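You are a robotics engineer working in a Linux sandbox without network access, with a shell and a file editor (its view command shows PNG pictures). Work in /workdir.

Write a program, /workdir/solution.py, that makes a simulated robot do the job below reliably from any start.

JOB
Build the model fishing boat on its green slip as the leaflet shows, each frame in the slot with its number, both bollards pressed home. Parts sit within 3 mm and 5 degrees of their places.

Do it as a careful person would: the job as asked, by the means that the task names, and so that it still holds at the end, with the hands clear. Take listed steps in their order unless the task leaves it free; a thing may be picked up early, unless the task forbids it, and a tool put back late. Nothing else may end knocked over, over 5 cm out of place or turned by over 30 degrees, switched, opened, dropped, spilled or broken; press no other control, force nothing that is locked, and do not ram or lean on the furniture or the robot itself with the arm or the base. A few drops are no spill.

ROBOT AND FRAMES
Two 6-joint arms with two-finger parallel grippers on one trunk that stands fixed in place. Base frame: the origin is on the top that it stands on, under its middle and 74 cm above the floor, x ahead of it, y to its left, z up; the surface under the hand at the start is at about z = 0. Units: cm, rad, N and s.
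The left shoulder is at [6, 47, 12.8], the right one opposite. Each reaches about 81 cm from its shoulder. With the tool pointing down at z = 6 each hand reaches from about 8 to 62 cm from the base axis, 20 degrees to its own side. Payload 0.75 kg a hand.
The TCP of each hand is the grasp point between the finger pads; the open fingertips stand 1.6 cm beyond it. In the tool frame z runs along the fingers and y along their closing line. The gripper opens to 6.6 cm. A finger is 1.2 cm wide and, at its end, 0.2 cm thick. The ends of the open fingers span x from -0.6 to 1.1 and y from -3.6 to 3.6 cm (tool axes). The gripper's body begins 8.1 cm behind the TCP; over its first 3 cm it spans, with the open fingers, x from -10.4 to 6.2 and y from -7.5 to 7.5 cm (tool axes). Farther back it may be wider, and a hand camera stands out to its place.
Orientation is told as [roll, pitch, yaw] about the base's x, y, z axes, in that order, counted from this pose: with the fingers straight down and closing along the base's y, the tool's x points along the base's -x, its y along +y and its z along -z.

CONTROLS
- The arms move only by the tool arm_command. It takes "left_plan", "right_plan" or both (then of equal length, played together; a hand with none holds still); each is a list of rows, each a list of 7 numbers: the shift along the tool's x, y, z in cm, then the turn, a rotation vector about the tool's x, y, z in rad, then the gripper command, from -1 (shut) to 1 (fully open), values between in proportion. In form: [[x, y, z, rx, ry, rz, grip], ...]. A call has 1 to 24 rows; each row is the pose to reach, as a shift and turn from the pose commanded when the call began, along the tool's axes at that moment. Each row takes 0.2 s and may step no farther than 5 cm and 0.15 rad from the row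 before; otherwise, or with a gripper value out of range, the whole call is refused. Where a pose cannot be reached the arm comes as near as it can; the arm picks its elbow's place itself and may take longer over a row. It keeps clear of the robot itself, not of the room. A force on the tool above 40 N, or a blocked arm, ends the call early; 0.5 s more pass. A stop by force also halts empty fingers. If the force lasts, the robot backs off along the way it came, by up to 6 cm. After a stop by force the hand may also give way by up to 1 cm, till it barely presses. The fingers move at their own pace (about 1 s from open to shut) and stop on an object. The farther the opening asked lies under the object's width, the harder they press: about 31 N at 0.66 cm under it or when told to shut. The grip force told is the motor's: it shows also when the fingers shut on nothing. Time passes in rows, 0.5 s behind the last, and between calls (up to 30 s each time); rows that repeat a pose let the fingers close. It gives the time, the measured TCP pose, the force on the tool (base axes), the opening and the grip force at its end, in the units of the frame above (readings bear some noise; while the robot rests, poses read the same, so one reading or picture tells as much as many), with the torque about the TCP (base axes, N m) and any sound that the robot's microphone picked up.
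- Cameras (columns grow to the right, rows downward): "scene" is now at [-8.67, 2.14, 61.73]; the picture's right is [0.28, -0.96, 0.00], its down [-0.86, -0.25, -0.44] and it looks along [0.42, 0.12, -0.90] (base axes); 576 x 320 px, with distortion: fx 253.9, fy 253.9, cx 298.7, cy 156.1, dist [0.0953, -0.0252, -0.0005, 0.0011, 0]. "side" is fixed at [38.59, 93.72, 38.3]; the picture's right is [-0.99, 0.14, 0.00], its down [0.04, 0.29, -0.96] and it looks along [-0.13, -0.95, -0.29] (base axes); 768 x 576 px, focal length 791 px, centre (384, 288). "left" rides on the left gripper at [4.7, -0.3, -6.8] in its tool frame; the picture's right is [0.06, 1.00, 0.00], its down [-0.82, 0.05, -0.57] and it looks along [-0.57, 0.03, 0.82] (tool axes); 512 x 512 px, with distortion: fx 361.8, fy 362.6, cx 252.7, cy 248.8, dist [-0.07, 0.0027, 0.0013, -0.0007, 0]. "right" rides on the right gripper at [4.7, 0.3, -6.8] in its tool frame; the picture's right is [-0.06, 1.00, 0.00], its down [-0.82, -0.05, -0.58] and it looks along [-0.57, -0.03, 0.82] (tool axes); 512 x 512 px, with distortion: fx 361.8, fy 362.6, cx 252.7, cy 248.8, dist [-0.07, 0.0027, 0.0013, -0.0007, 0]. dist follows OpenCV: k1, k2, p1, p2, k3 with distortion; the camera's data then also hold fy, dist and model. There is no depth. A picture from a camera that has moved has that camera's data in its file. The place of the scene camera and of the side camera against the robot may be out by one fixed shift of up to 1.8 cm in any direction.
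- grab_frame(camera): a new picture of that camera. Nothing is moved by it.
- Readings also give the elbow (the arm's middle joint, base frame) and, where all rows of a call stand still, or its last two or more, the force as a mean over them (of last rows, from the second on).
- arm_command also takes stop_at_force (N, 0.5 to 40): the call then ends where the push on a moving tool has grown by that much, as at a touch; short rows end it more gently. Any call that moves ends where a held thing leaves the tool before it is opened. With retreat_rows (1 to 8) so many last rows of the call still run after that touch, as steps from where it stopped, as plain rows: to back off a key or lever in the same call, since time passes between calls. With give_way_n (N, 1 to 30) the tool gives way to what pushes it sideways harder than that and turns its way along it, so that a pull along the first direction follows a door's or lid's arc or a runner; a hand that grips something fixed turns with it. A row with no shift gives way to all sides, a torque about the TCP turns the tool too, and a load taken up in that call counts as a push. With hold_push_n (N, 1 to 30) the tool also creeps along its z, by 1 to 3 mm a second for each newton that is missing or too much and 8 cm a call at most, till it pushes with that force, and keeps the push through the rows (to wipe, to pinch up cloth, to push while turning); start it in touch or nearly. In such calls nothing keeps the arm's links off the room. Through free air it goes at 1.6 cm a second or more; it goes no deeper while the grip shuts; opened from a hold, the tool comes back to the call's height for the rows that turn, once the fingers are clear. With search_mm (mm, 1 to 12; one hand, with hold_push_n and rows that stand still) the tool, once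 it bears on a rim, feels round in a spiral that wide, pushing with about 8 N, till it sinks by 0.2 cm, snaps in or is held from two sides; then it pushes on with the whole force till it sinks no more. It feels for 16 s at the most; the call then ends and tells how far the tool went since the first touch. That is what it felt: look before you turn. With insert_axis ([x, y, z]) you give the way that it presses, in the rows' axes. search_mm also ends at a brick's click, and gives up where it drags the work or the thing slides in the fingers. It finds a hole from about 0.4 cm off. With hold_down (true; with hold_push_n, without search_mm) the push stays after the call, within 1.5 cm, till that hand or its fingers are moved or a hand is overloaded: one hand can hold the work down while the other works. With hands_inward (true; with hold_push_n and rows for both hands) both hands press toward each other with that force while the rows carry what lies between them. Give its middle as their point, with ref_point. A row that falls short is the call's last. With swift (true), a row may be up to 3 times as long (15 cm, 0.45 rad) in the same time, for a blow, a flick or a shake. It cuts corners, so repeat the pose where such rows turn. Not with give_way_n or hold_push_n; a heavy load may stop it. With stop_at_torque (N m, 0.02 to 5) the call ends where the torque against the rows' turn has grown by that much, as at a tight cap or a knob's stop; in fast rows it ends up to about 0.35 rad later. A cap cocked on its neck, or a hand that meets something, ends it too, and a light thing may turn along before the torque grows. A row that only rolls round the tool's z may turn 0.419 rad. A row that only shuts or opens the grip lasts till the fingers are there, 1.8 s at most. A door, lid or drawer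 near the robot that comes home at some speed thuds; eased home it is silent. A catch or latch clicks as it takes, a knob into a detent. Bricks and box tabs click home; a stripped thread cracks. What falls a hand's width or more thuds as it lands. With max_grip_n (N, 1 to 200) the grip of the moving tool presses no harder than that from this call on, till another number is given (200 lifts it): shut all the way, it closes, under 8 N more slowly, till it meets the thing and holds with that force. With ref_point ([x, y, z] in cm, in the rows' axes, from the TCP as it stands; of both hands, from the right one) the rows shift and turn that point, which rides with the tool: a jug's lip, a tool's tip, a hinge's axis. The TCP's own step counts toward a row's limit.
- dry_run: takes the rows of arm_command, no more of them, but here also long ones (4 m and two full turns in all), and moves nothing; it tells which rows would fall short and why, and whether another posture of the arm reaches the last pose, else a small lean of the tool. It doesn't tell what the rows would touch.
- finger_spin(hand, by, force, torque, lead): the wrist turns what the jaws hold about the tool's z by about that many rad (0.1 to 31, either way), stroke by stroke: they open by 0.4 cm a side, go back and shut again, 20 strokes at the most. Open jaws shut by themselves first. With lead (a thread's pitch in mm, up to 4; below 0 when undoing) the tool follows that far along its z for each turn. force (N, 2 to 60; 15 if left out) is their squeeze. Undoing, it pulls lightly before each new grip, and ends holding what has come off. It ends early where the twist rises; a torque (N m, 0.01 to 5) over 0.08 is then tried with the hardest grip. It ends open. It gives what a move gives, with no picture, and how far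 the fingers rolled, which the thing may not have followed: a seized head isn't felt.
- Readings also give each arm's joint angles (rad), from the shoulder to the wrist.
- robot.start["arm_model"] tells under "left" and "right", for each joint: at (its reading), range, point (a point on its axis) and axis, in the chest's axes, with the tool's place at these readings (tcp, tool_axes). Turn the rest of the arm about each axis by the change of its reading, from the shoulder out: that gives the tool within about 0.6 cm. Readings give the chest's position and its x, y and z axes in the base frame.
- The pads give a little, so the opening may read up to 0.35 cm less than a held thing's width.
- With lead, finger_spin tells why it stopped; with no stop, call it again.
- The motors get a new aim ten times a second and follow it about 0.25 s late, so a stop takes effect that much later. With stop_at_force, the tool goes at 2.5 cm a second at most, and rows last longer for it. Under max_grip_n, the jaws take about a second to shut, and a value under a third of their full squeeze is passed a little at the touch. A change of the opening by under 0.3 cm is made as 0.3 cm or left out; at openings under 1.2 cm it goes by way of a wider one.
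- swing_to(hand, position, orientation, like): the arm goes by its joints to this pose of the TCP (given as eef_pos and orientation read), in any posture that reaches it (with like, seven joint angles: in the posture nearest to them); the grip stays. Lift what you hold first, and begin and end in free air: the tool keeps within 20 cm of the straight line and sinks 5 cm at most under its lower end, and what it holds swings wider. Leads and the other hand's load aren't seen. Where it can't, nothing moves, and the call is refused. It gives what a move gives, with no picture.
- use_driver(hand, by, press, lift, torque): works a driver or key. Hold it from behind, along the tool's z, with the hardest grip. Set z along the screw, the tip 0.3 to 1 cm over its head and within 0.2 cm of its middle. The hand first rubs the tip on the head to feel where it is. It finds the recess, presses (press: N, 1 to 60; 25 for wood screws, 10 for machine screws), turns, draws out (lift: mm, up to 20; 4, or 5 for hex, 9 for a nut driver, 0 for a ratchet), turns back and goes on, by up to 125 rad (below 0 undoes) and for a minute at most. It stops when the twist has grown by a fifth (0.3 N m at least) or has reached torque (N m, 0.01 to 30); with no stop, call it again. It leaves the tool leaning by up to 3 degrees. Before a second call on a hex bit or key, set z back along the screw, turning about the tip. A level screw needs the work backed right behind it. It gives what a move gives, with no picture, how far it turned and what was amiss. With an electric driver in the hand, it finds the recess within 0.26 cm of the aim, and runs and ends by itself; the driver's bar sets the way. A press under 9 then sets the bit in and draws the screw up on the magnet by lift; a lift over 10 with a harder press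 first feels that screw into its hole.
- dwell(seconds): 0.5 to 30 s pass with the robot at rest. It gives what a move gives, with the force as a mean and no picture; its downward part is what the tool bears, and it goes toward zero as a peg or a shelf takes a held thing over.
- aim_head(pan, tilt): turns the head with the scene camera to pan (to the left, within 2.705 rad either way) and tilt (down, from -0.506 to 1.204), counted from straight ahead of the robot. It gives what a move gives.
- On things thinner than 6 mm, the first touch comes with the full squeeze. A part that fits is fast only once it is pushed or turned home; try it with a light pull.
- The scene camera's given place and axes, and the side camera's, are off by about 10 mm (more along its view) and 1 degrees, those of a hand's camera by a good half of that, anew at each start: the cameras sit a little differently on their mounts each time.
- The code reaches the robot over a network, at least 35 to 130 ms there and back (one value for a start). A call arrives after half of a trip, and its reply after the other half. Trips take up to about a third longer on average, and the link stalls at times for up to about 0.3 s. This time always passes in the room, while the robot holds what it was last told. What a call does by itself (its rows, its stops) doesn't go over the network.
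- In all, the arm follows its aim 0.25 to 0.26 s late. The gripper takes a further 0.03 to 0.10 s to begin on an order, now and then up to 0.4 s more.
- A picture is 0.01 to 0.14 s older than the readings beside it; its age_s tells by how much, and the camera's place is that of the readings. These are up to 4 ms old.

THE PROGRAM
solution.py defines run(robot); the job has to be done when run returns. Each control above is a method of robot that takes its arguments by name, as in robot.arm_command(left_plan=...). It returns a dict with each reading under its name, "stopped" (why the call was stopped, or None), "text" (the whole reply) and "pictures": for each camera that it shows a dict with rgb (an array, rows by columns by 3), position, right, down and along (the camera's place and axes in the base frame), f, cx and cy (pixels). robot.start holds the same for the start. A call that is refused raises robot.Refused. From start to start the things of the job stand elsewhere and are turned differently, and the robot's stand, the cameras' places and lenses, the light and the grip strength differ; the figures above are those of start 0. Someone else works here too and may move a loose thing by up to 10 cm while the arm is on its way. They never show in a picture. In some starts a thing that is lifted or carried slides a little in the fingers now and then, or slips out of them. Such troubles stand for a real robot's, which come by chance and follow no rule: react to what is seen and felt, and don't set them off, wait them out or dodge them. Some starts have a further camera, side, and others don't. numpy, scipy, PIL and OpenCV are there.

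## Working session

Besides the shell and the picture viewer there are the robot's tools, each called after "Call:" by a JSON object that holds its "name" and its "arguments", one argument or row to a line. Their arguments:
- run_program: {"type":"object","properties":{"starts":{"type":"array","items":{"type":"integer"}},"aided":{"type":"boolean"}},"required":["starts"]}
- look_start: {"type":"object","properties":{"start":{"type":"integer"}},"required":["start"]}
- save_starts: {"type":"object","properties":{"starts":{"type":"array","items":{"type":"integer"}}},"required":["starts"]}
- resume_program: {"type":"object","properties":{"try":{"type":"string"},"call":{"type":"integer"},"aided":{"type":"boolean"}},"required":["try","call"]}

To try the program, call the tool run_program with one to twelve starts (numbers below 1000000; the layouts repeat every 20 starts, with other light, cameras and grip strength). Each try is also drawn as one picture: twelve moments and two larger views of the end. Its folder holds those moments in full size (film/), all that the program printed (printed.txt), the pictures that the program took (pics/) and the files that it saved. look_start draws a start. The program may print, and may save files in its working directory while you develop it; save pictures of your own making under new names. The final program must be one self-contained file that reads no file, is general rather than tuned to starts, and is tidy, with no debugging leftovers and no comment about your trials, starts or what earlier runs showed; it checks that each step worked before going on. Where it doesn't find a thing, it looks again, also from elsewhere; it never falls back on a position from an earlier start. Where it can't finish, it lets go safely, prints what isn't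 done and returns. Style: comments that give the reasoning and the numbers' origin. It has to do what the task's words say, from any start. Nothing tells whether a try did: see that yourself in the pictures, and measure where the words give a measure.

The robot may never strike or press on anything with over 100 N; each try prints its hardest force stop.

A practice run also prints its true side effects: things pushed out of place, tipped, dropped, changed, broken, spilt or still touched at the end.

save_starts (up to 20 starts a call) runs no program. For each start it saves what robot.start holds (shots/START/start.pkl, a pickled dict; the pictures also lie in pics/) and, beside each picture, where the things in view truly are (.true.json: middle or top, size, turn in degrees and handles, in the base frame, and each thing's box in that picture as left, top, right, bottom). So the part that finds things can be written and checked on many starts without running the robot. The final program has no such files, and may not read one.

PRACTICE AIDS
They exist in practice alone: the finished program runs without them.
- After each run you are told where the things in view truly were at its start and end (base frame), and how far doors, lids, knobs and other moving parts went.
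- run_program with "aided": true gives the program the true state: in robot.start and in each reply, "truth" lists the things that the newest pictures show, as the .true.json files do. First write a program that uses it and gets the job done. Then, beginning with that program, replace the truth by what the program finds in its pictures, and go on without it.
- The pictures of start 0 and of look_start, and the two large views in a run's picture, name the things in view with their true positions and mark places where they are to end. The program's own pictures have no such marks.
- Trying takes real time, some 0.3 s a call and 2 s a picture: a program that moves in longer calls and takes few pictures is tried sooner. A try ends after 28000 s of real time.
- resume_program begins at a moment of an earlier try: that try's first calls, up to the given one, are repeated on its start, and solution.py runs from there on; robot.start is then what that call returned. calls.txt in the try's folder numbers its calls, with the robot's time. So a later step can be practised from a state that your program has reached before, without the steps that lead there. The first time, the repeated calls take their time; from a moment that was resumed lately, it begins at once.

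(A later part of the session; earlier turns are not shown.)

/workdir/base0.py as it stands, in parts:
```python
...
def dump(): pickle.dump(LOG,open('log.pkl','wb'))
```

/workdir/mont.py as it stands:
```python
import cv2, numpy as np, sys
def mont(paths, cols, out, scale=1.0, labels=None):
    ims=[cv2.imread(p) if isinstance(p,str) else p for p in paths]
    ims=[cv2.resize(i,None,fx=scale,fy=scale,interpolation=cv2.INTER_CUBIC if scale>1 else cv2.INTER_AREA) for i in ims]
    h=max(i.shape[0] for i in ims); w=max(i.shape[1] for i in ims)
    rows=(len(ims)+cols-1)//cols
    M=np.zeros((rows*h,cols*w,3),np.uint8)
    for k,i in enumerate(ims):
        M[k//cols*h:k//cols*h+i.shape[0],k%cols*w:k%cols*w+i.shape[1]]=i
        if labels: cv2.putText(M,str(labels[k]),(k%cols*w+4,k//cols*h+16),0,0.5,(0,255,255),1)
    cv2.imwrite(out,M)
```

```bash
cd /workdir; ls -R runs/002_start0 | head -60; cut -c1-400 runs/002_start0/printed.txt | head -80; cat runs/002_start0/calls.txt | cut -c1-200
```

```text
runs/002_start0:
calls.txt
film
film.png
log.pkl
pics
printed.txt
solution.py

runs/002_start0/film:
00_0s.png
01_0s.png
02_6s.png
03_6s.png
04_6s.png
05_6s.png
06_11s.png
07_11s.png
08_11s.png
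09_11s.png
10_13s.png
11_13s.png

runs/002_start0/pics:
000_left.json
000_left.png
000_right.json
000_right.png
000_scene.json
000_scene.png
000_side.json
000_side.png
002_left.json
002_left.png
004_right.json
004_right.png
006_right.json
006_right.png
009_right.json
009_right.png
011_right.json
011_right.png
013_right.json
013_right.png
016_right.json
016_right.png
/workdir/runs/002_start0 ['.link', 'solution.py', 'printed.txt', 'pics'] True 3.13.15 (main, Aug  5 2026, 12:25:43) [GCC 15.3.0] 2
['Refused', 'start']
0.8796596527099609 dict_keys(['stopped', 'text', 't', 'left_eef_pos', 'left_orientation', 'left_contact_force', 'left_moment', 'left_width', 'left_finger_force', 'left_joint angles', 'left_elbow', 'right_eef_pos', 'right_orientation', 'right_contact_force', 'right_moment', 'right_width', 'right_finger_force', 'right_joint angles', 'right_elbow', "left joints allow a turn about the tool's z of", 'c
left_eef_pos: [30.14, 34.76, 24.93]
left_orientation: [-0.003, -0.002, 0.005]
left_contact_force: [4.4, -2.8, 3.6]
left_moment: [-0.02, 0.01, 0.11]
left_width: 6.61
left_finger_force: 0.1
left_joint angles: [0.468, -0.293, 0.0, 1.808, 0.003, 1.623, 0.471]
left_elbow: [3.39, 48.31, 43.21]
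right_eef_pos: [34.03, -8.65, 22.17]
right_orientation: [-0.017, 0.016, 0.009]
right_contact_force: [0.0, 0.2, -1.2]
right_moment: [-0.03, -0.08, -0.01]
right_width: 6.61
right_finger_force: 0.1
right_joint angles: [0.939, 0.449, 0.0, 0.958, 0.003, 1.759, 0.929]
right_elbow: [16.92, -32.19, 37.19]
left joints allow a turn about the tool's z of: [3.491, -2.443]
chest position: [0.01, 0.01, 12.82]
chest axes: [[1.0, 0.0, 0.0], [0.0, 1.0, 0.0], [0.0, 0.0, 1.0]]
head pan, tilt: [0.284, 1.117] []
0.5097706317901611 dict_keys(['stopped', 'text', 'taken', 'truth', 'pictures']) taken ['left']
[36, 5, 30] [34.75, -3.56, 25.31] [-0.01, -0.108, 0.003] [-4.2, -8.0, -3.4] 3.2
[44, 12, 24] [34.82, -3.38, 24.98] [-0.014, -0.107, 0.003] [-4.3, -6.1, -1.9] 4.1
[44, -2, 24] [35.02, -17.02, 24.64] [-0.014, -0.105, 0.002] [7.0, 8.4, 3.8] 5.9
[52, 12, 32] [39.85, -9.93, 28.14] [-0.012, -0.099, -0.004] [-7.4, -9.5, -7.1] 7.4
[52, -2, 32] [40.01, -23.54, 28.08] [-0.009, -0.101, 0.002] [7.9, 7.3, 5.7] 9.2
[44, 5, 16] [29.1, -16.83, 14.7] [0.001, -0.113, 0.003] [2.0, 1.1, 3.8] 11.2
[{'name': 'boat keel', 'centre': [46.3, 4.9, 5.4], 'size': [34.2, 0.5, 9.0], 'yaw': -90.0, 'tilt': 0, 'foot_top_z': [0.9, 9.9]}, {'name': 'red dot frame', 'centre': [25.7, 38.5, 3.5], 'size': [0.5, 8.2, 5.2], 'yaw': 0.0, 'tilt': 0, 'foot_top_z': [0.9, 6.1]}, {'name': 'orange dot frame', 'centre': [41.3, 38.5, 3.5], 'size': [0.5, 9.8, 5.2], 'yaw': 0.0, 'tilt': 0, 'foot_top_z': [0.9, 6.1]}, {'name':
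t: 12.7
left_eef_pos: [29.98, 34.87, 24.91]
left_orientation: [-0.003, -0.002, 0.005]
left_contact_force: [3.2, -2.3, 0.4]
left_moment: [-0.02, -0.02, 0.06]
left_width: 6.61
left_finger_force: 0.1
left_joint angles: [0.466, -0.298, 0.0, 1.813, 0.003, 1.625, 0.469]
left_elbow: [3.21, 48.38, 43.21]
right_eef_pos: [29.11, -16.85, 14.65]
right_orientation: [0.001, -0.113, 0.003]
right_contact_force: [0.7, 1.3, 2.3]
right_moment: [-0.08, 0.1, 0.08]
right_width: 6.61
right_finger_force: 0.0
right_joint angles: [0.965, 0.058, 0.0, 1.78, -0.098, 1.239, 0.99]
right_elbow: [10.38, -40.71, 42.4]
chest position: [0.01, 0.01, 12.82]
chest axes: [[1.0, 0.0, 0.0], [0.0, 1.0, 0.0], [0.0, 0.0, 1.0]]
head pan, tilt: [0.101, 0.7] []
1 1.6 s arm_command
2 1.7 s grab_frame
3 3.2 s arm_command
4 3.3 s grab_frame
5 4.1 s arm_command
6 4.2 s grab_frame
7 5.9 s arm_command
8 6.0 s grab_frame
9 7.4 s arm_command
10 7.5 s grab_frame
11 9.2 s arm_command
12 9.2 s grab_frame
13 11.2 s arm_command
14 11.3 s grab_frame
15 12.7 s aim_head
```

View /workdir/runs/002_start0/film.png

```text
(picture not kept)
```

```bash
cd /workdir; python3 -c "
from mont import *
import cv2
ims=[cv2.imread(f'runs/002_start0/pics/{n}.png')[::-1,::-1].copy() for n in ['002_left','004_right','006_right','009_right','011_right','016_right']]
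mont(ims,3,'v/a.png',1.2)
"; grep -n "short\|reach" runs/002_start0/printed.txt | cut -c1-200; ls -la runs/002_start0/.link
```

```text
31:[{'name': 'boat keel', 'centre': [46.3, 4.9, 5.4], 'size': [34.2, 0.5, 9.0], 'yaw': -90.0, 'tilt': 0, 'foot_top_z': [0.9, 9.9]}, {'name': 'red dot frame', 'centre': [25.7, 38.5, 3.5], 'size': [0.5,ls: cannot access 'runs/002_start0/.link': No such file or directory
```

View /workdir/v/a.png

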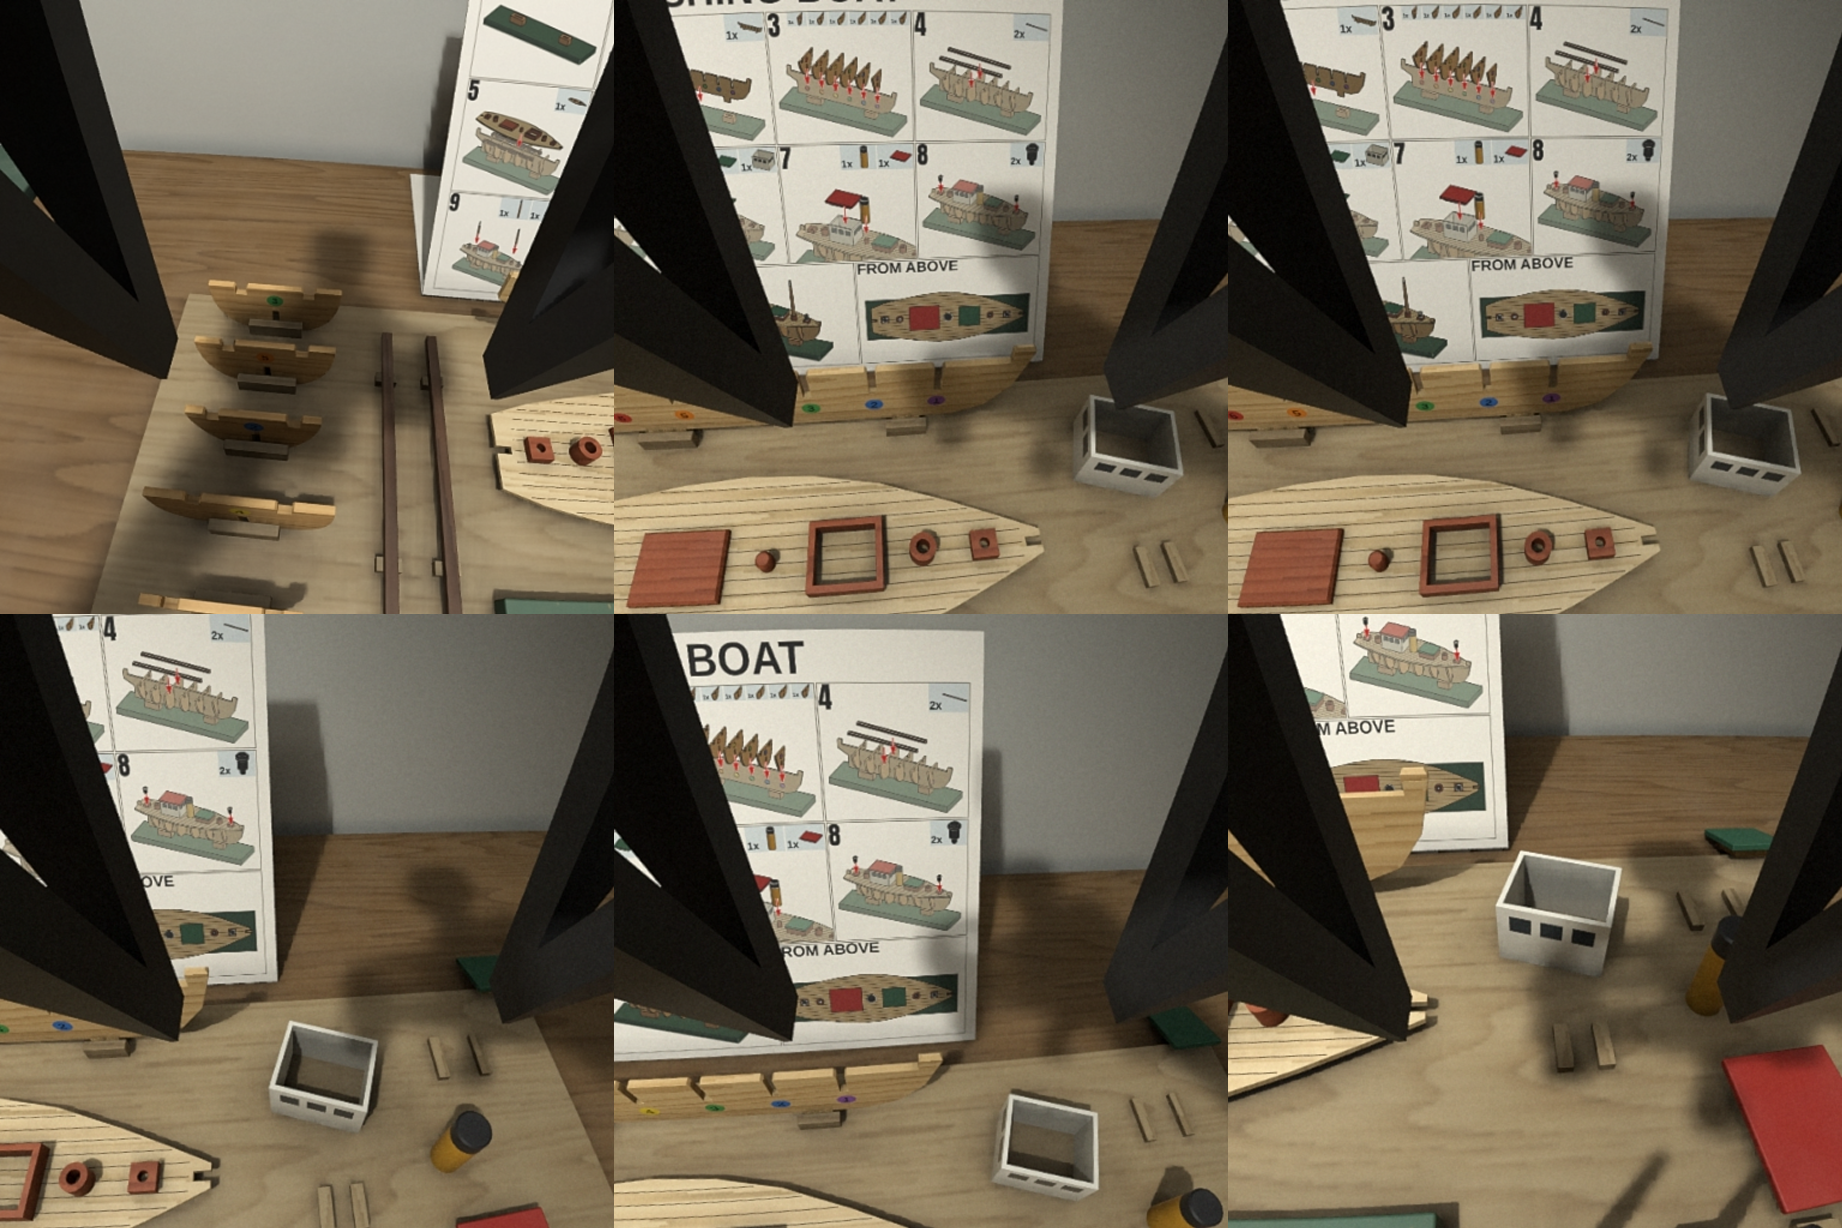

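```bash
mkdir -p /workdir/src; cd /workdir; cat > src/kin.py <<'EOF'
import numpy as np
from scipy.spatial.transform import Rotation as Rot

EX, EY, EZ = np.eye(3)
DOWN = np.diag([-1.0, 1.0, -1.0])


def unit(v):
    v = np.asarray(v, float)
    return v / np.linalg.norm(v)


def rot(w):
    x, y, z = w
    a = np.sqrt(x * x + y * y + z * z)
    if a < 1e-12:
        return np.eye(3)
    K = np.array([[0, -z, y], [z, 0, -x], [-y, x, 0]]) / a
    return np.eye(3) + np.sin(a) * K + (1 - np.cos(a)) * K @ K


def rotvec(R):
    return Rot.from_matrix(R[:3, :3]).as_rotvec()


def pose(p=(0, 0, 0), R=None):
    T = np.eye(4)
    T[:3, 3] = p
    if R is not None:
        T[:3, :3] = R
    return T


def inv(T):
    return pose(-T[:3, :3].T @ T[:3, 3], T[:3, :3].T)


def apply(T, P):
    return np.asarray(P, float) @ T[:3, :3].T + T[:3, 3]


def axes(z, y):
    z = unit(z)
    y = unit(np.asarray(y, float) - z * np.dot(y, z))
    return np.column_stack([np.cross(y, z), y, z])


def read_pose(r, hand):
    return pose(r[hand + '_eef_pos'], Rot.from_euler('xyz', r[hand + '_orientation']).as_matrix() @ DOWN)


UPPER, BEND, FORE, HAND = 30.594, 0.1974, 30.0, 19.97
SH = {'left': np.array([6, 47, 12.8]), 'right': np.array([6, -47, 12.8])}
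SG = {'left': -1.0, 'right': 1.0}
LO = np.array([-3.05, -1.81, 0.035, -3.05, -1.83, -3.05])
HI = np.array([3.05, 1.22, 3.1, 3.05, 2.19, 3.05])
TOOL = np.diag([-1.0, 1.0, -1.0]) @ rot(EY * np.pi).T


def fk(hand, q, full=False):
    s = SG[hand]
    A = rot(EZ * s * q[0])
    elbow = SH[hand] + A @ rot(EY * (q[1] + BEND)) @ EZ * UPPER
    B = A @ rot(EY * (q[1] + q[2]))
    wrist = elbow + B[:, 2] * FORE
    C = B @ rot(EZ * s * q[3]) @ rot(EY * q[4]) @ rot(EZ * s * q[5])
    T = pose(wrist + C[:, 2] * HAND, C)
    return (T, elbow, wrist) if full else T


def ik(hand, T, reach=60.3):
    s = SG[hand]
    w = T[:3, 3] - T[:3, 2] * HAND - SH[hand]
    d = np.linalg.norm(w)
    if d > reach or d < 12:
        return None
    az = np.arctan2(w[1], w[0])
    lean = np.arctan2(np.hypot(w[0], w[1]), w[2])
    a = np.arccos((UPPER ** 2 + d * d - FORE ** 2) / (2 * UPPER * d))
    b = np.arccos((FORE ** 2 + d * d - UPPER ** 2) / (2 * FORE * d))
    q1 = lean - a - BEND
    M = (rot(EZ * az) @ rot(EY * (lean + b))).T @ T[:3, :3]
    q = np.array([s * az, q1, lean + b - q1, s * np.arctan2(M[1, 2], M[0, 2]),
                  np.arccos(np.clip(M[2, 2], -1, 1)), s * np.arctan2(M[2, 1], -M[2, 0])])
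    return q if np.all(q > LO) and np.all(q < HI) else None


def joints(r, hand):
    return np.delete(np.array(r[hand + '_joint angles'], float), 2)
EOF
python3 -c "
import sys; sys.path.insert(0,'src')
from kin import *
import pickle
np.set_printoptions(precision=3,suppress=True)
for i in range(6):
  s=pickle.load(open(f'shots/{i}/start.pkl','rb'))
  for h in ('left','right'):
    T=read_pose(s,h); q=joints(s,h); F=fk(h,q)
    print(F[:3,3]-T[:3,3], rotvec(inv(F)@T), ik(h,T)-q)
    p=s['pictures'][h]; C=pose(p['position'],np.column_stack([p['right'],p['down'],p['along']])); X=inv(T)@C; print('   cam',X[:3,3],rotvec(X),p['f'],p['fy'],p['cx'],p['cy'],p['dist'])
  p=s['pictures']['scene']; print(p['f'],p['position'],p['rgb'].shape, s['pictures']['side']['position'])
"

```

```text
[ 0.039 -0.05  -0.004] [-0.    -0.     0.001] [-0.    -0.002  0.003 -0.001 -0.001 -0.001]
   cam [ 4.669 -0.343 -6.862] [-0.492 -0.461  1.458] 361.8 362.6 252.7 248.8 [-0.07   0.003  0.001 -0.001  0.   ]
[-0.016  0.035 -0.02 ] [ 0.001 -0.     0.   ] [-0.    -0.    -0.    -0.001  0.001 -0.   ]
   cam [ 4.645  0.346 -6.824] [-0.471 -0.498  1.575] 361.8 362.6 252.7 248.8 [-0.07   0.003  0.001 -0.001  0.   ]
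253.9 [-8.67  2.14 61.73] (320, 576, 3) [38.59 93.72 38.3 ]
[-0.006 -0.042 -0.005] [ 0.    -0.002 -0.002] [-0.    -0.002  0.002 -0.001 -0.002  0.002]
   cam [ 4.715 -0.323 -6.881] [-0.491 -0.46   1.46 ] 361.8 362.6 252.7 248.8 [-0.07   0.003  0.001 -0.001  0.   ]
[0.001 0.002 0.011] [-0.    -0.002  0.002] [ 0.001 -0.001  0.002 -0.001 -0.002  0.002]
   cam [ 4.6    0.283 -6.831] [-0.469 -0.495  1.573] 361.8 362.6 252.7 248.8 [-0.07   0.003  0.001 -0.001  0.   ]
215.9 [-7.19  0.19 62.75] (320, 576, 3) [ 6.52 78.9  37.78]
[-0.009 -0.068  0.03 ] [ 0.001  0.001 -0.004] [-0.001 -0.003  0.006  0.001 -0.003  0.003]
   cam [ 4.635 -0.285 -6.902] [-0.49 -0.46  1.46] 361.8 362.6 252.7 248.8 [-0.07   0.003  0.001 -0.001  0.   ]
[ 0.018  0.063 -0.034] [ 0.001 -0.     0.002] [-0.    -0.002  0.001 -0.     0.001  0.002]
   cam [ 4.561  0.347 -6.722] [-0.469 -0.497  1.573] 361.8 362.6 252.7 248.8 [-0.07   0.003  0.001 -0.001  0.   ]
213.6 [-6.78  0.28 63.17] (320, 576, 3) [23.62 78.5  44.01]
[ 0.019 -0.05   0.008] [-0.002 -0.001 -0.001] [ 0.001 -0.006  0.012 -0.002 -0.005  0.   ]
   cam [ 4.744 -0.288 -6.882] [-0.49 -0.46  1.46] 361.8 362.6 252.7 248.8 [-0.07   0.003  0.001 -0.001  0.   ]
[ 0.012  0.044 -0.011] [-0.    -0.002  0.   ] [-0.    -0.002  0.002 -0.001 -0.002 -0.   ]
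   cam [ 4.706  0.171 -6.834] [-0.469 -0.498  1.575] 361.8 362.6 252.7 248.8 [-0.07   0.003  0.001 -0.001  0.   ]
216.6 [-6.24 -1.53 63.95] (320, 576, 3) [31.11 76.16 31.14]
[ 0.018 -0.045 -0.023] [-0.001 -0.    -0.001] [ 0.    -0.003  0.004 -0.001 -0.001  0.   ]
   cam [ 4.603 -0.247 -6.872] [-0.489 -0.461  1.459] 361.8 362.6 252.7 248.8 [-0.07   0.003  0.001 -0.001  0.   ]
[0.088 0.03  0.035] [ 0.002  0.002 -0.001] [ 0.001 -0.001  0.003  0.     0.001  0.   ]
   cam [ 4.724  0.379 -6.851] [-0.469 -0.498  1.575] 361.8 362.6 252.7 248.8 [-0.07   0.003  0.001 -0.001  0.   ]
263.0 [-8.21 -2.66 62.22] (320, 576, 3) [57.66 70.03 42.79]
[ 0.022 -0.015  0.   ] [ 0.    -0.002 -0.   ] [ 0.001 -0.002  0.003 -0.001 -0.002  0.001]
   cam [ 4.775 -0.279 -6.869] [-0.489 -0.46   1.46 ] 361.8 362.6 252.7 248.8 [-0.07   0.003  0.001 -0.001  0.   ]
[0.023 0.061 0.019] [ 0.002 -0.001 -0.001] [ 0.    -0.002  0.004 -0.002 -0.001 -0.001]
   cam [ 4.703  0.232 -6.82 ] [-0.468 -0.497  1.575] 361.8 362.6 252.7 248.8 [-0.07   0.003  0.001 -0.001  0.   ]
244.5 [-6.39  0.47 63.63] (320, 576, 3) [ 45.41 117.78  61.08]
```

```bash
cd /workdir; cat > src/dev.py <<'EOF'
import sys, pickle, time
sys.path.insert(0,'/workdir/src')
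from kin import *
np.set_printoptions(precision=3,suppress=True,linewidth=160)
class DArm:
    def __init__(s,robot,hand,log):
        s.r=robot; s.h=hand; s.last=robot.start; s.T=read_pose(robot.start,hand); s.g=1.0; s.log=log
        p=robot.start['pictures'].get(hand) if robot.start.get('pictures') else None
        if p is None: p=robot.grab_frame(camera=hand)['pictures'][hand]
        s.X=inv(s.T)@pose(p['position'],np.column_stack([p['right'],p['down'],p['along']]))
    def meas(s): return read_pose(s.last,s.h)
    def rows(s,Ts,**kw):
        for i in range(0,len(Ts),24):
            ch=Ts[i:i+24]; I=inv(s.T)
            rows=[[float(x) for x in list((I@T)[:3,3])+list(rotvec(I@T))+[s.g]] for T in ch]
            s.last=s.r.arm_command(**{s.h+'_plan':rows},**kw); s.T=ch[-1]
            if s.last['stopped']:
                print('STOPPED',s.last['stopped']); s.T=s.meas(); return False
        if np.linalg.norm(s.T[:3,3]-s.meas()[:3,3])>2.5: print('SHORT',s.last['text']); s.T=s.meas(); return False
        return True
    def line(s,T,step=2.5,rstep=0.12,hold=0,**kw):
        D=inv(s.T)@T; w=rotvec(D); n=max(1,int(np.ceil(max(np.linalg.norm(D[:3,3])/step,np.linalg.norm(w)/rstep))))
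        return s.rows([s.T@pose(D[:3,3]*k/n,rot(w*k/n)) for k in range(1,n+1)]+[T]*hold,**kw)
    def jpath(s,T0,T1):
        a=ik(s.h,T0,60.59); b=ik(s.h,T1); n=1
        while True:
            Ts=[fk(s.h,a+(b-a)*k/n) for k in range(n+1)]
            if all(np.linalg.norm(u[:3,3]-v[:3,3])<4 and np.linalg.norm(rotvec(inv(u)@v))<0.13 for u,v in zip(Ts,Ts[1:])): return Ts[1:]
            n+=1
    def up(s,T,z):
        q=ik(s.h,T,60.59); U=T.copy(); U[2,3]=max(z,T[2,3])
        d=unit(np.r_[(SH[s.h]-T[:3,3])[:2],0])
        while ik(s.h,U) is None:
            U[:3,3]+=d*0.5
            if np.linalg.norm(U[:3,3]-T[:3,3])>40: return T
        return U
    def go(s,T,z=17):
        a=s.up(s.T,z); b=s.up(T,z)
        return s.rows(s.jpath(s.T,a)+s.jpath(a,b)+s.jpath(b,T)+[T]*2)
    def snap(s,tag=''):
        r=s.r.grab_frame(camera=s.h); s.log.append(dict(tag=tag,hand=s.h,pic=dict(r['pictures'][s.h]),q=joints(s.last,s.h),T=s.meas(),cmd=s.T.copy(),w=s.last[s.h+'_width'],truth=r.get('truth')))
    def view(s,P,d,az,el,tag='',flip=False):
        """camera at distance d from P looking along azimuth az, el below level (degrees)"""
        az,el=np.radians([az,el]); v=np.array([np.cos(az)*np.cos(el),np.sin(az)*np.cos(el),-np.sin(el)])
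        right=np.array([-np.sin(az),np.cos(az),0])*(-1 if flip else 1)
        C=pose(np.array(P)-v*d,np.column_stack([right,np.cross(v,right),v])); T=C@inv(s.X)
        if ik(s.h,T) is None: print('unreachable',s.h,tag,P,d,np.degrees([az,el])); return False
        if s.go(T): s.snap(tag)
        return True
EOF
cat > solution.py <<'EOF'
import sys; sys.path.insert(0,'/workdir/src')
from dev import *
def run(robot):
    log=[]; L=DArm(robot,'left',log); R=DArm(robot,'right',log)
    O=np.array([25.0,0.0,0])  # start 5
    L.go(pose([25,45,25],DOWN))
    for P,d,az,el,tag in [([26,-7,3],14,0,50,'slipblock'),([26,-7,3],14,90,55,'slipblock'),([26,-7,3],14,60,85,'slipblock'),([26,-7,3],24,45,60,'slip'),
        ([26,-3,3],26,90,55,'slip'),([26,-12,3],20,0,55,'slip'),
        ([37,-10,3],16,0,55,'deck'),([37,-10,3],16,90,55,'deck'),([37,-10,3],15,50,85,'deck'),([37,-3,3],16,20,60,'deck'),([37,-3,3],16,90,55,'deck'),([37,-14,3],14,45,45,'deck'),
        ([46,-10,6],17,0,35,'keel'),([46,-4,6],17,10,35,'keel'),([46,-13,6],15,40,40,'keel'),([46,-6,5],26,0,35,'keel'),
        ([45,-23,3],16,0,45,'wh'),([45,-23,3],16,80,45,'wh'),([45,-23,3],16,45,85,'wh'),([45,-23,3],16,-60,50,'wh'),([45,-23,3],16,150,55,'wh'),
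        ([48,-39,1],14,0,45,'roof'),([48,-39,1],14,90,45,'roof'),([35,-28,1],19,10,55,'hatch'),([28,-37,3],16,0,50,'funnel'),
        ([25,-25,6],20,0,40,'masts'),([25,-25,6],22,60,50,'masts'),([25,-33,2],18,0,55,'bh'),([21,-28,1],16,0,70,'boll'),([18,-12,1],14,40,60,'boll'),
        ([35,-32,1],34,0,60,'over'),([35,-32,1],34,60,60,'over'),([35,-12,1],34,60,60,'over'),
        ]:
        R.view(P,d,az,el,tag)
    R.go(pose([25,-40,25],DOWN))
    for P,d,az,el,tag in [([26,7,3],14,0,50,'slipblock'),([26,7,3],14,-90,55,'slipblock'),([26,7,3],14,-60,85,'slipblock'),([26,7,3],24,-45,60,'slip'),
        ([37,10,3],16,0,55,'deck'),([37,10,3],16,-90,55,'deck'),([37,10,3],15,-50,85,'deck'),([37,3,3],16,-20,60,'deck'),([37,14,3],14,-45,45,'deck'),
        ([46,10,6],17,0,35,'keel'),([46,4,6],17,-10,35,'keel'),([46,13,6],15,-40,40,'keel'),([46,6,5],26,0,35,'keel'),
        ([20.5,33.5,4],15,0,40,'fr'),([25.7,33.5,4],15,0,50,'fr'),([30.9,33.5,4],15,0,50,'fr'),([36.1,33.5,4],15,0,50,'fr'),([41.3,33.5,4],15,0,50,'fr'),([46.5,33.5,4],15,0,50,'fr'),
        ([28,33.5,4],18,-70,50,'fr'),([41,33.5,4],18,-70,50,'fr'),([33,33.5,4],20,180,60,'fr'),([33,33.5,4],20,-20,88,'fr'),
        ([30,22.6,2],16,0,55,'str'),([42,22.6,2],16,-30,55,'str'),([35,22.6,2],20,-90,60,'str'),
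        ([35,30,1],34,0,60,'over'),([35,25,1],34,-60,60,'over'),([35,10,1],34,-60,60,'over'),
        ([56,8,8],24,-10,40,'leaf'),([62,8,16],24,-10,30,'leaf'),
        ]:
        L.view(P,d,az,el,tag)
    pickle.dump(log,open('log.pkl','wb'))
EOF
```

```text
(no output)
```

Call:
{"name": "run_program", "arguments": {
  "starts": [5],
  "aided": true
}}

```text
start 5: the program ran to its end; ended at 236 s after 133 calls; force stops 0; side effects: none; picture: runs/003_start5/film.png
truly, at the start (base frame, cm): boat keel middle [46.3, -0.1, 5.4], turned -90.0 degrees; red dot frame middle [25.7, 33.5, 3.5], turned 0.0 degrees; orange dot frame middle [41.3, 33.5, 3.5], turned 0.0 degrees; yellow dot frame middle [30.9, 33.5, 3.5], turned 0.0 degrees; green dot frame middle [46.5, 33.5, 3.5], turned 0.0 degrees; blue dot frame middle [36.1, 33.5, 3.5], turned 0.0 degrees; purple dot frame middle [20.5, 33.5, 3.5], turned 0.0 degrees; deck stringer middle [35.5, 20.8, 2.2], turned 0.0 degrees; deck stringer middle [35.5, 24.4, 2.2], turned 0.0 degrees; boat deck middle [36.7, 0.0, 2.7], turned -90.0 degrees; white wheelhouse middle [45.0, -22.7, 3.0], turned -99.0 degrees; wheelhouse roof middle [48.4, -39.5, 1.5], turned 132.0 degrees; hatch cover middle [34.5, -27.7, 1.8], turned 140.0 degrees; boat funnel middle [28.4, -37.5, 3.8], turned -1.0 degrees; tall mast middle [25.0, -22.5, 7.2], turned -90.0 degrees; short mast middle [25.0, -27.5, 5.4], turned -90.0 degrees
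truly, at the end (base frame, cm): boat keel middle [46.4, -0.1, 5.4], turned -90.0 degrees; red dot frame middle [25.7, 33.5, 3.5], turned 0.0 degrees; orange dot frame middle [41.3, 33.5, 3.5], turned 0.0 degrees; yellow dot frame middle [30.9, 33.5, 3.5], turned 0.0 degrees; green dot frame middle [46.5, 33.5, 3.5], turned 0.0 degrees; blue dot frame middle [36.1, 33.5, 3.5], turned 0.0 degrees; purple dot frame middle [20.5, 33.5, 3.5], turned 0.0 degrees; deck stringer middle [35.5, 20.8, 2.2], turned 0.0 degrees; deck stringer middle [35.5, 24.4, 2.2], turned 0.0 degrees; boat deck middle [36.7, 0.0, 2.7], turned -90.0 degrees; white wheelhouse middle [45.0, -22.7, 3.0], turned -99.0 degrees; wheelhouse roof middle [48.4, -39.5, 1.5], turned 132.0 degrees; hatch cover middle [34.5, -27.7, 1.8], turned 140.0 degrees; boat funnel middle [28.4, -37.5, 3.8], turned -1.0 degrees; tall mast middle [25.0, -22.5, 7.2], turned -90.0 degrees; short mast middle [25.0, -27.5, 5.4], turned -90.0 degrees
```

```bash
cd /workdir; cat runs/003_start5/printed.txt | cut -c1-200; cat > show.py <<'EOF'
import sys,pickle,cv2,numpy as np
from mont import mont
log=pickle.load(open(sys.argv[1],'rb')); idx=eval(sys.argv[2]); cols=int(sys.argv[3]) if len(sys.argv)>3 else 3; sc=float(sys.argv[4]) if len(sys.argv)>4 else 1
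idx=[i for i in idx if i<len(log)]
mont([np.ascontiguousarray(log[i]['pic']['rgb'][::-1,::-1,::-1]) for i in idx],cols,'v/a.png',sc,[f"{i} {log[i]['tag']}" for i in idx])
EOF
python3 show.py runs/003_start5/log.pkl "range(12)" 4 0.9
```

```text
(no output)
```

View /workdir/v/a.png

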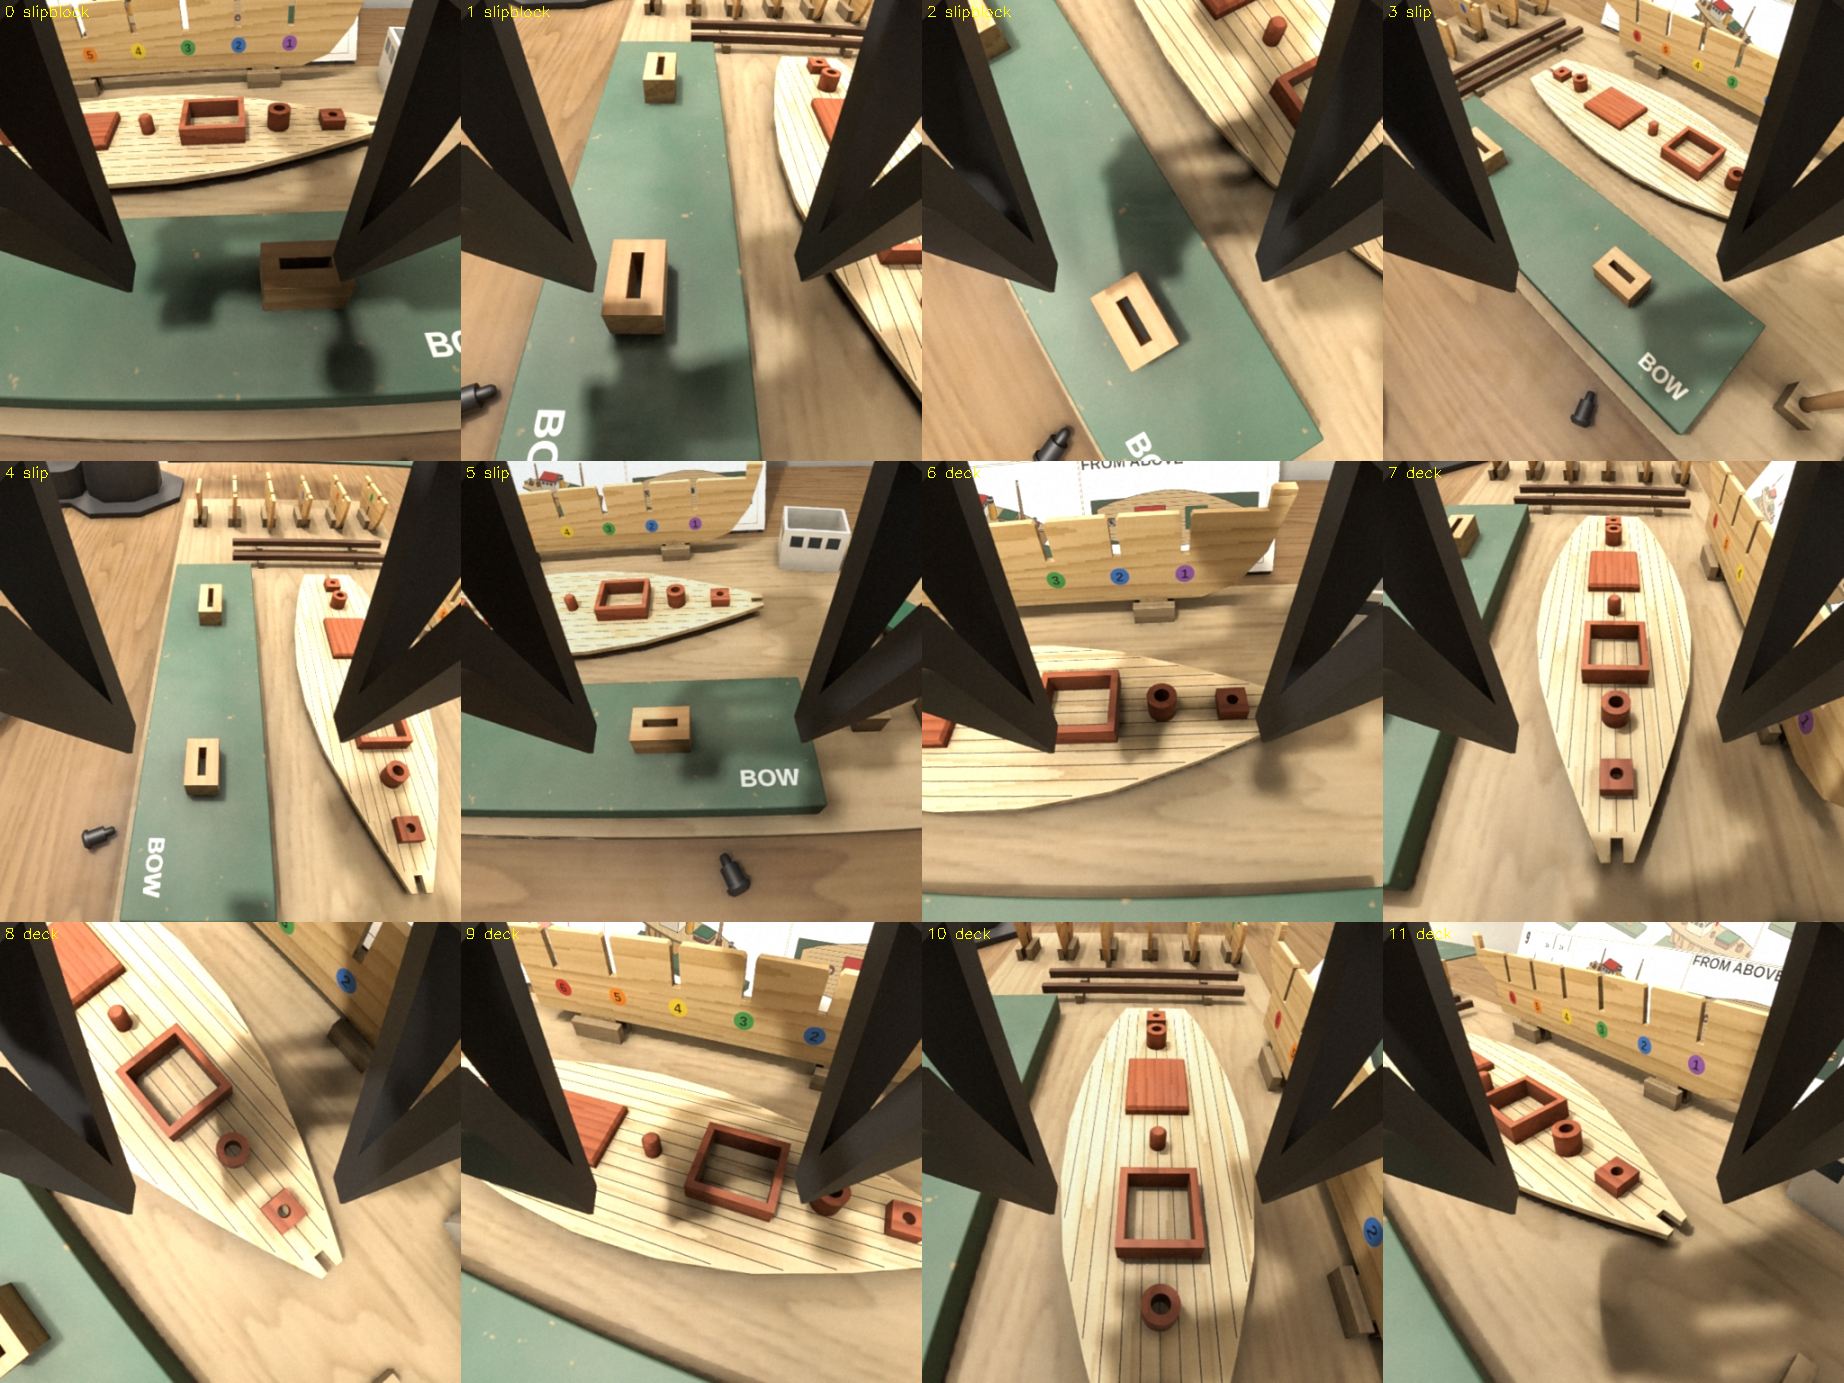

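```bash
cd /workdir; python3 show.py runs/003_start5/log.pkl "range(12,24)" 4 0.9; cp v/a.png v/b.png; python3 show.py runs/003_start5/log.pkl "range(24,36)" 4 0.9; cp v/a.png v/c.png;  python3 show.py runs/003_start5/log.pkl "range(42,58)" 4 0.9
```

```text
(no output)
```

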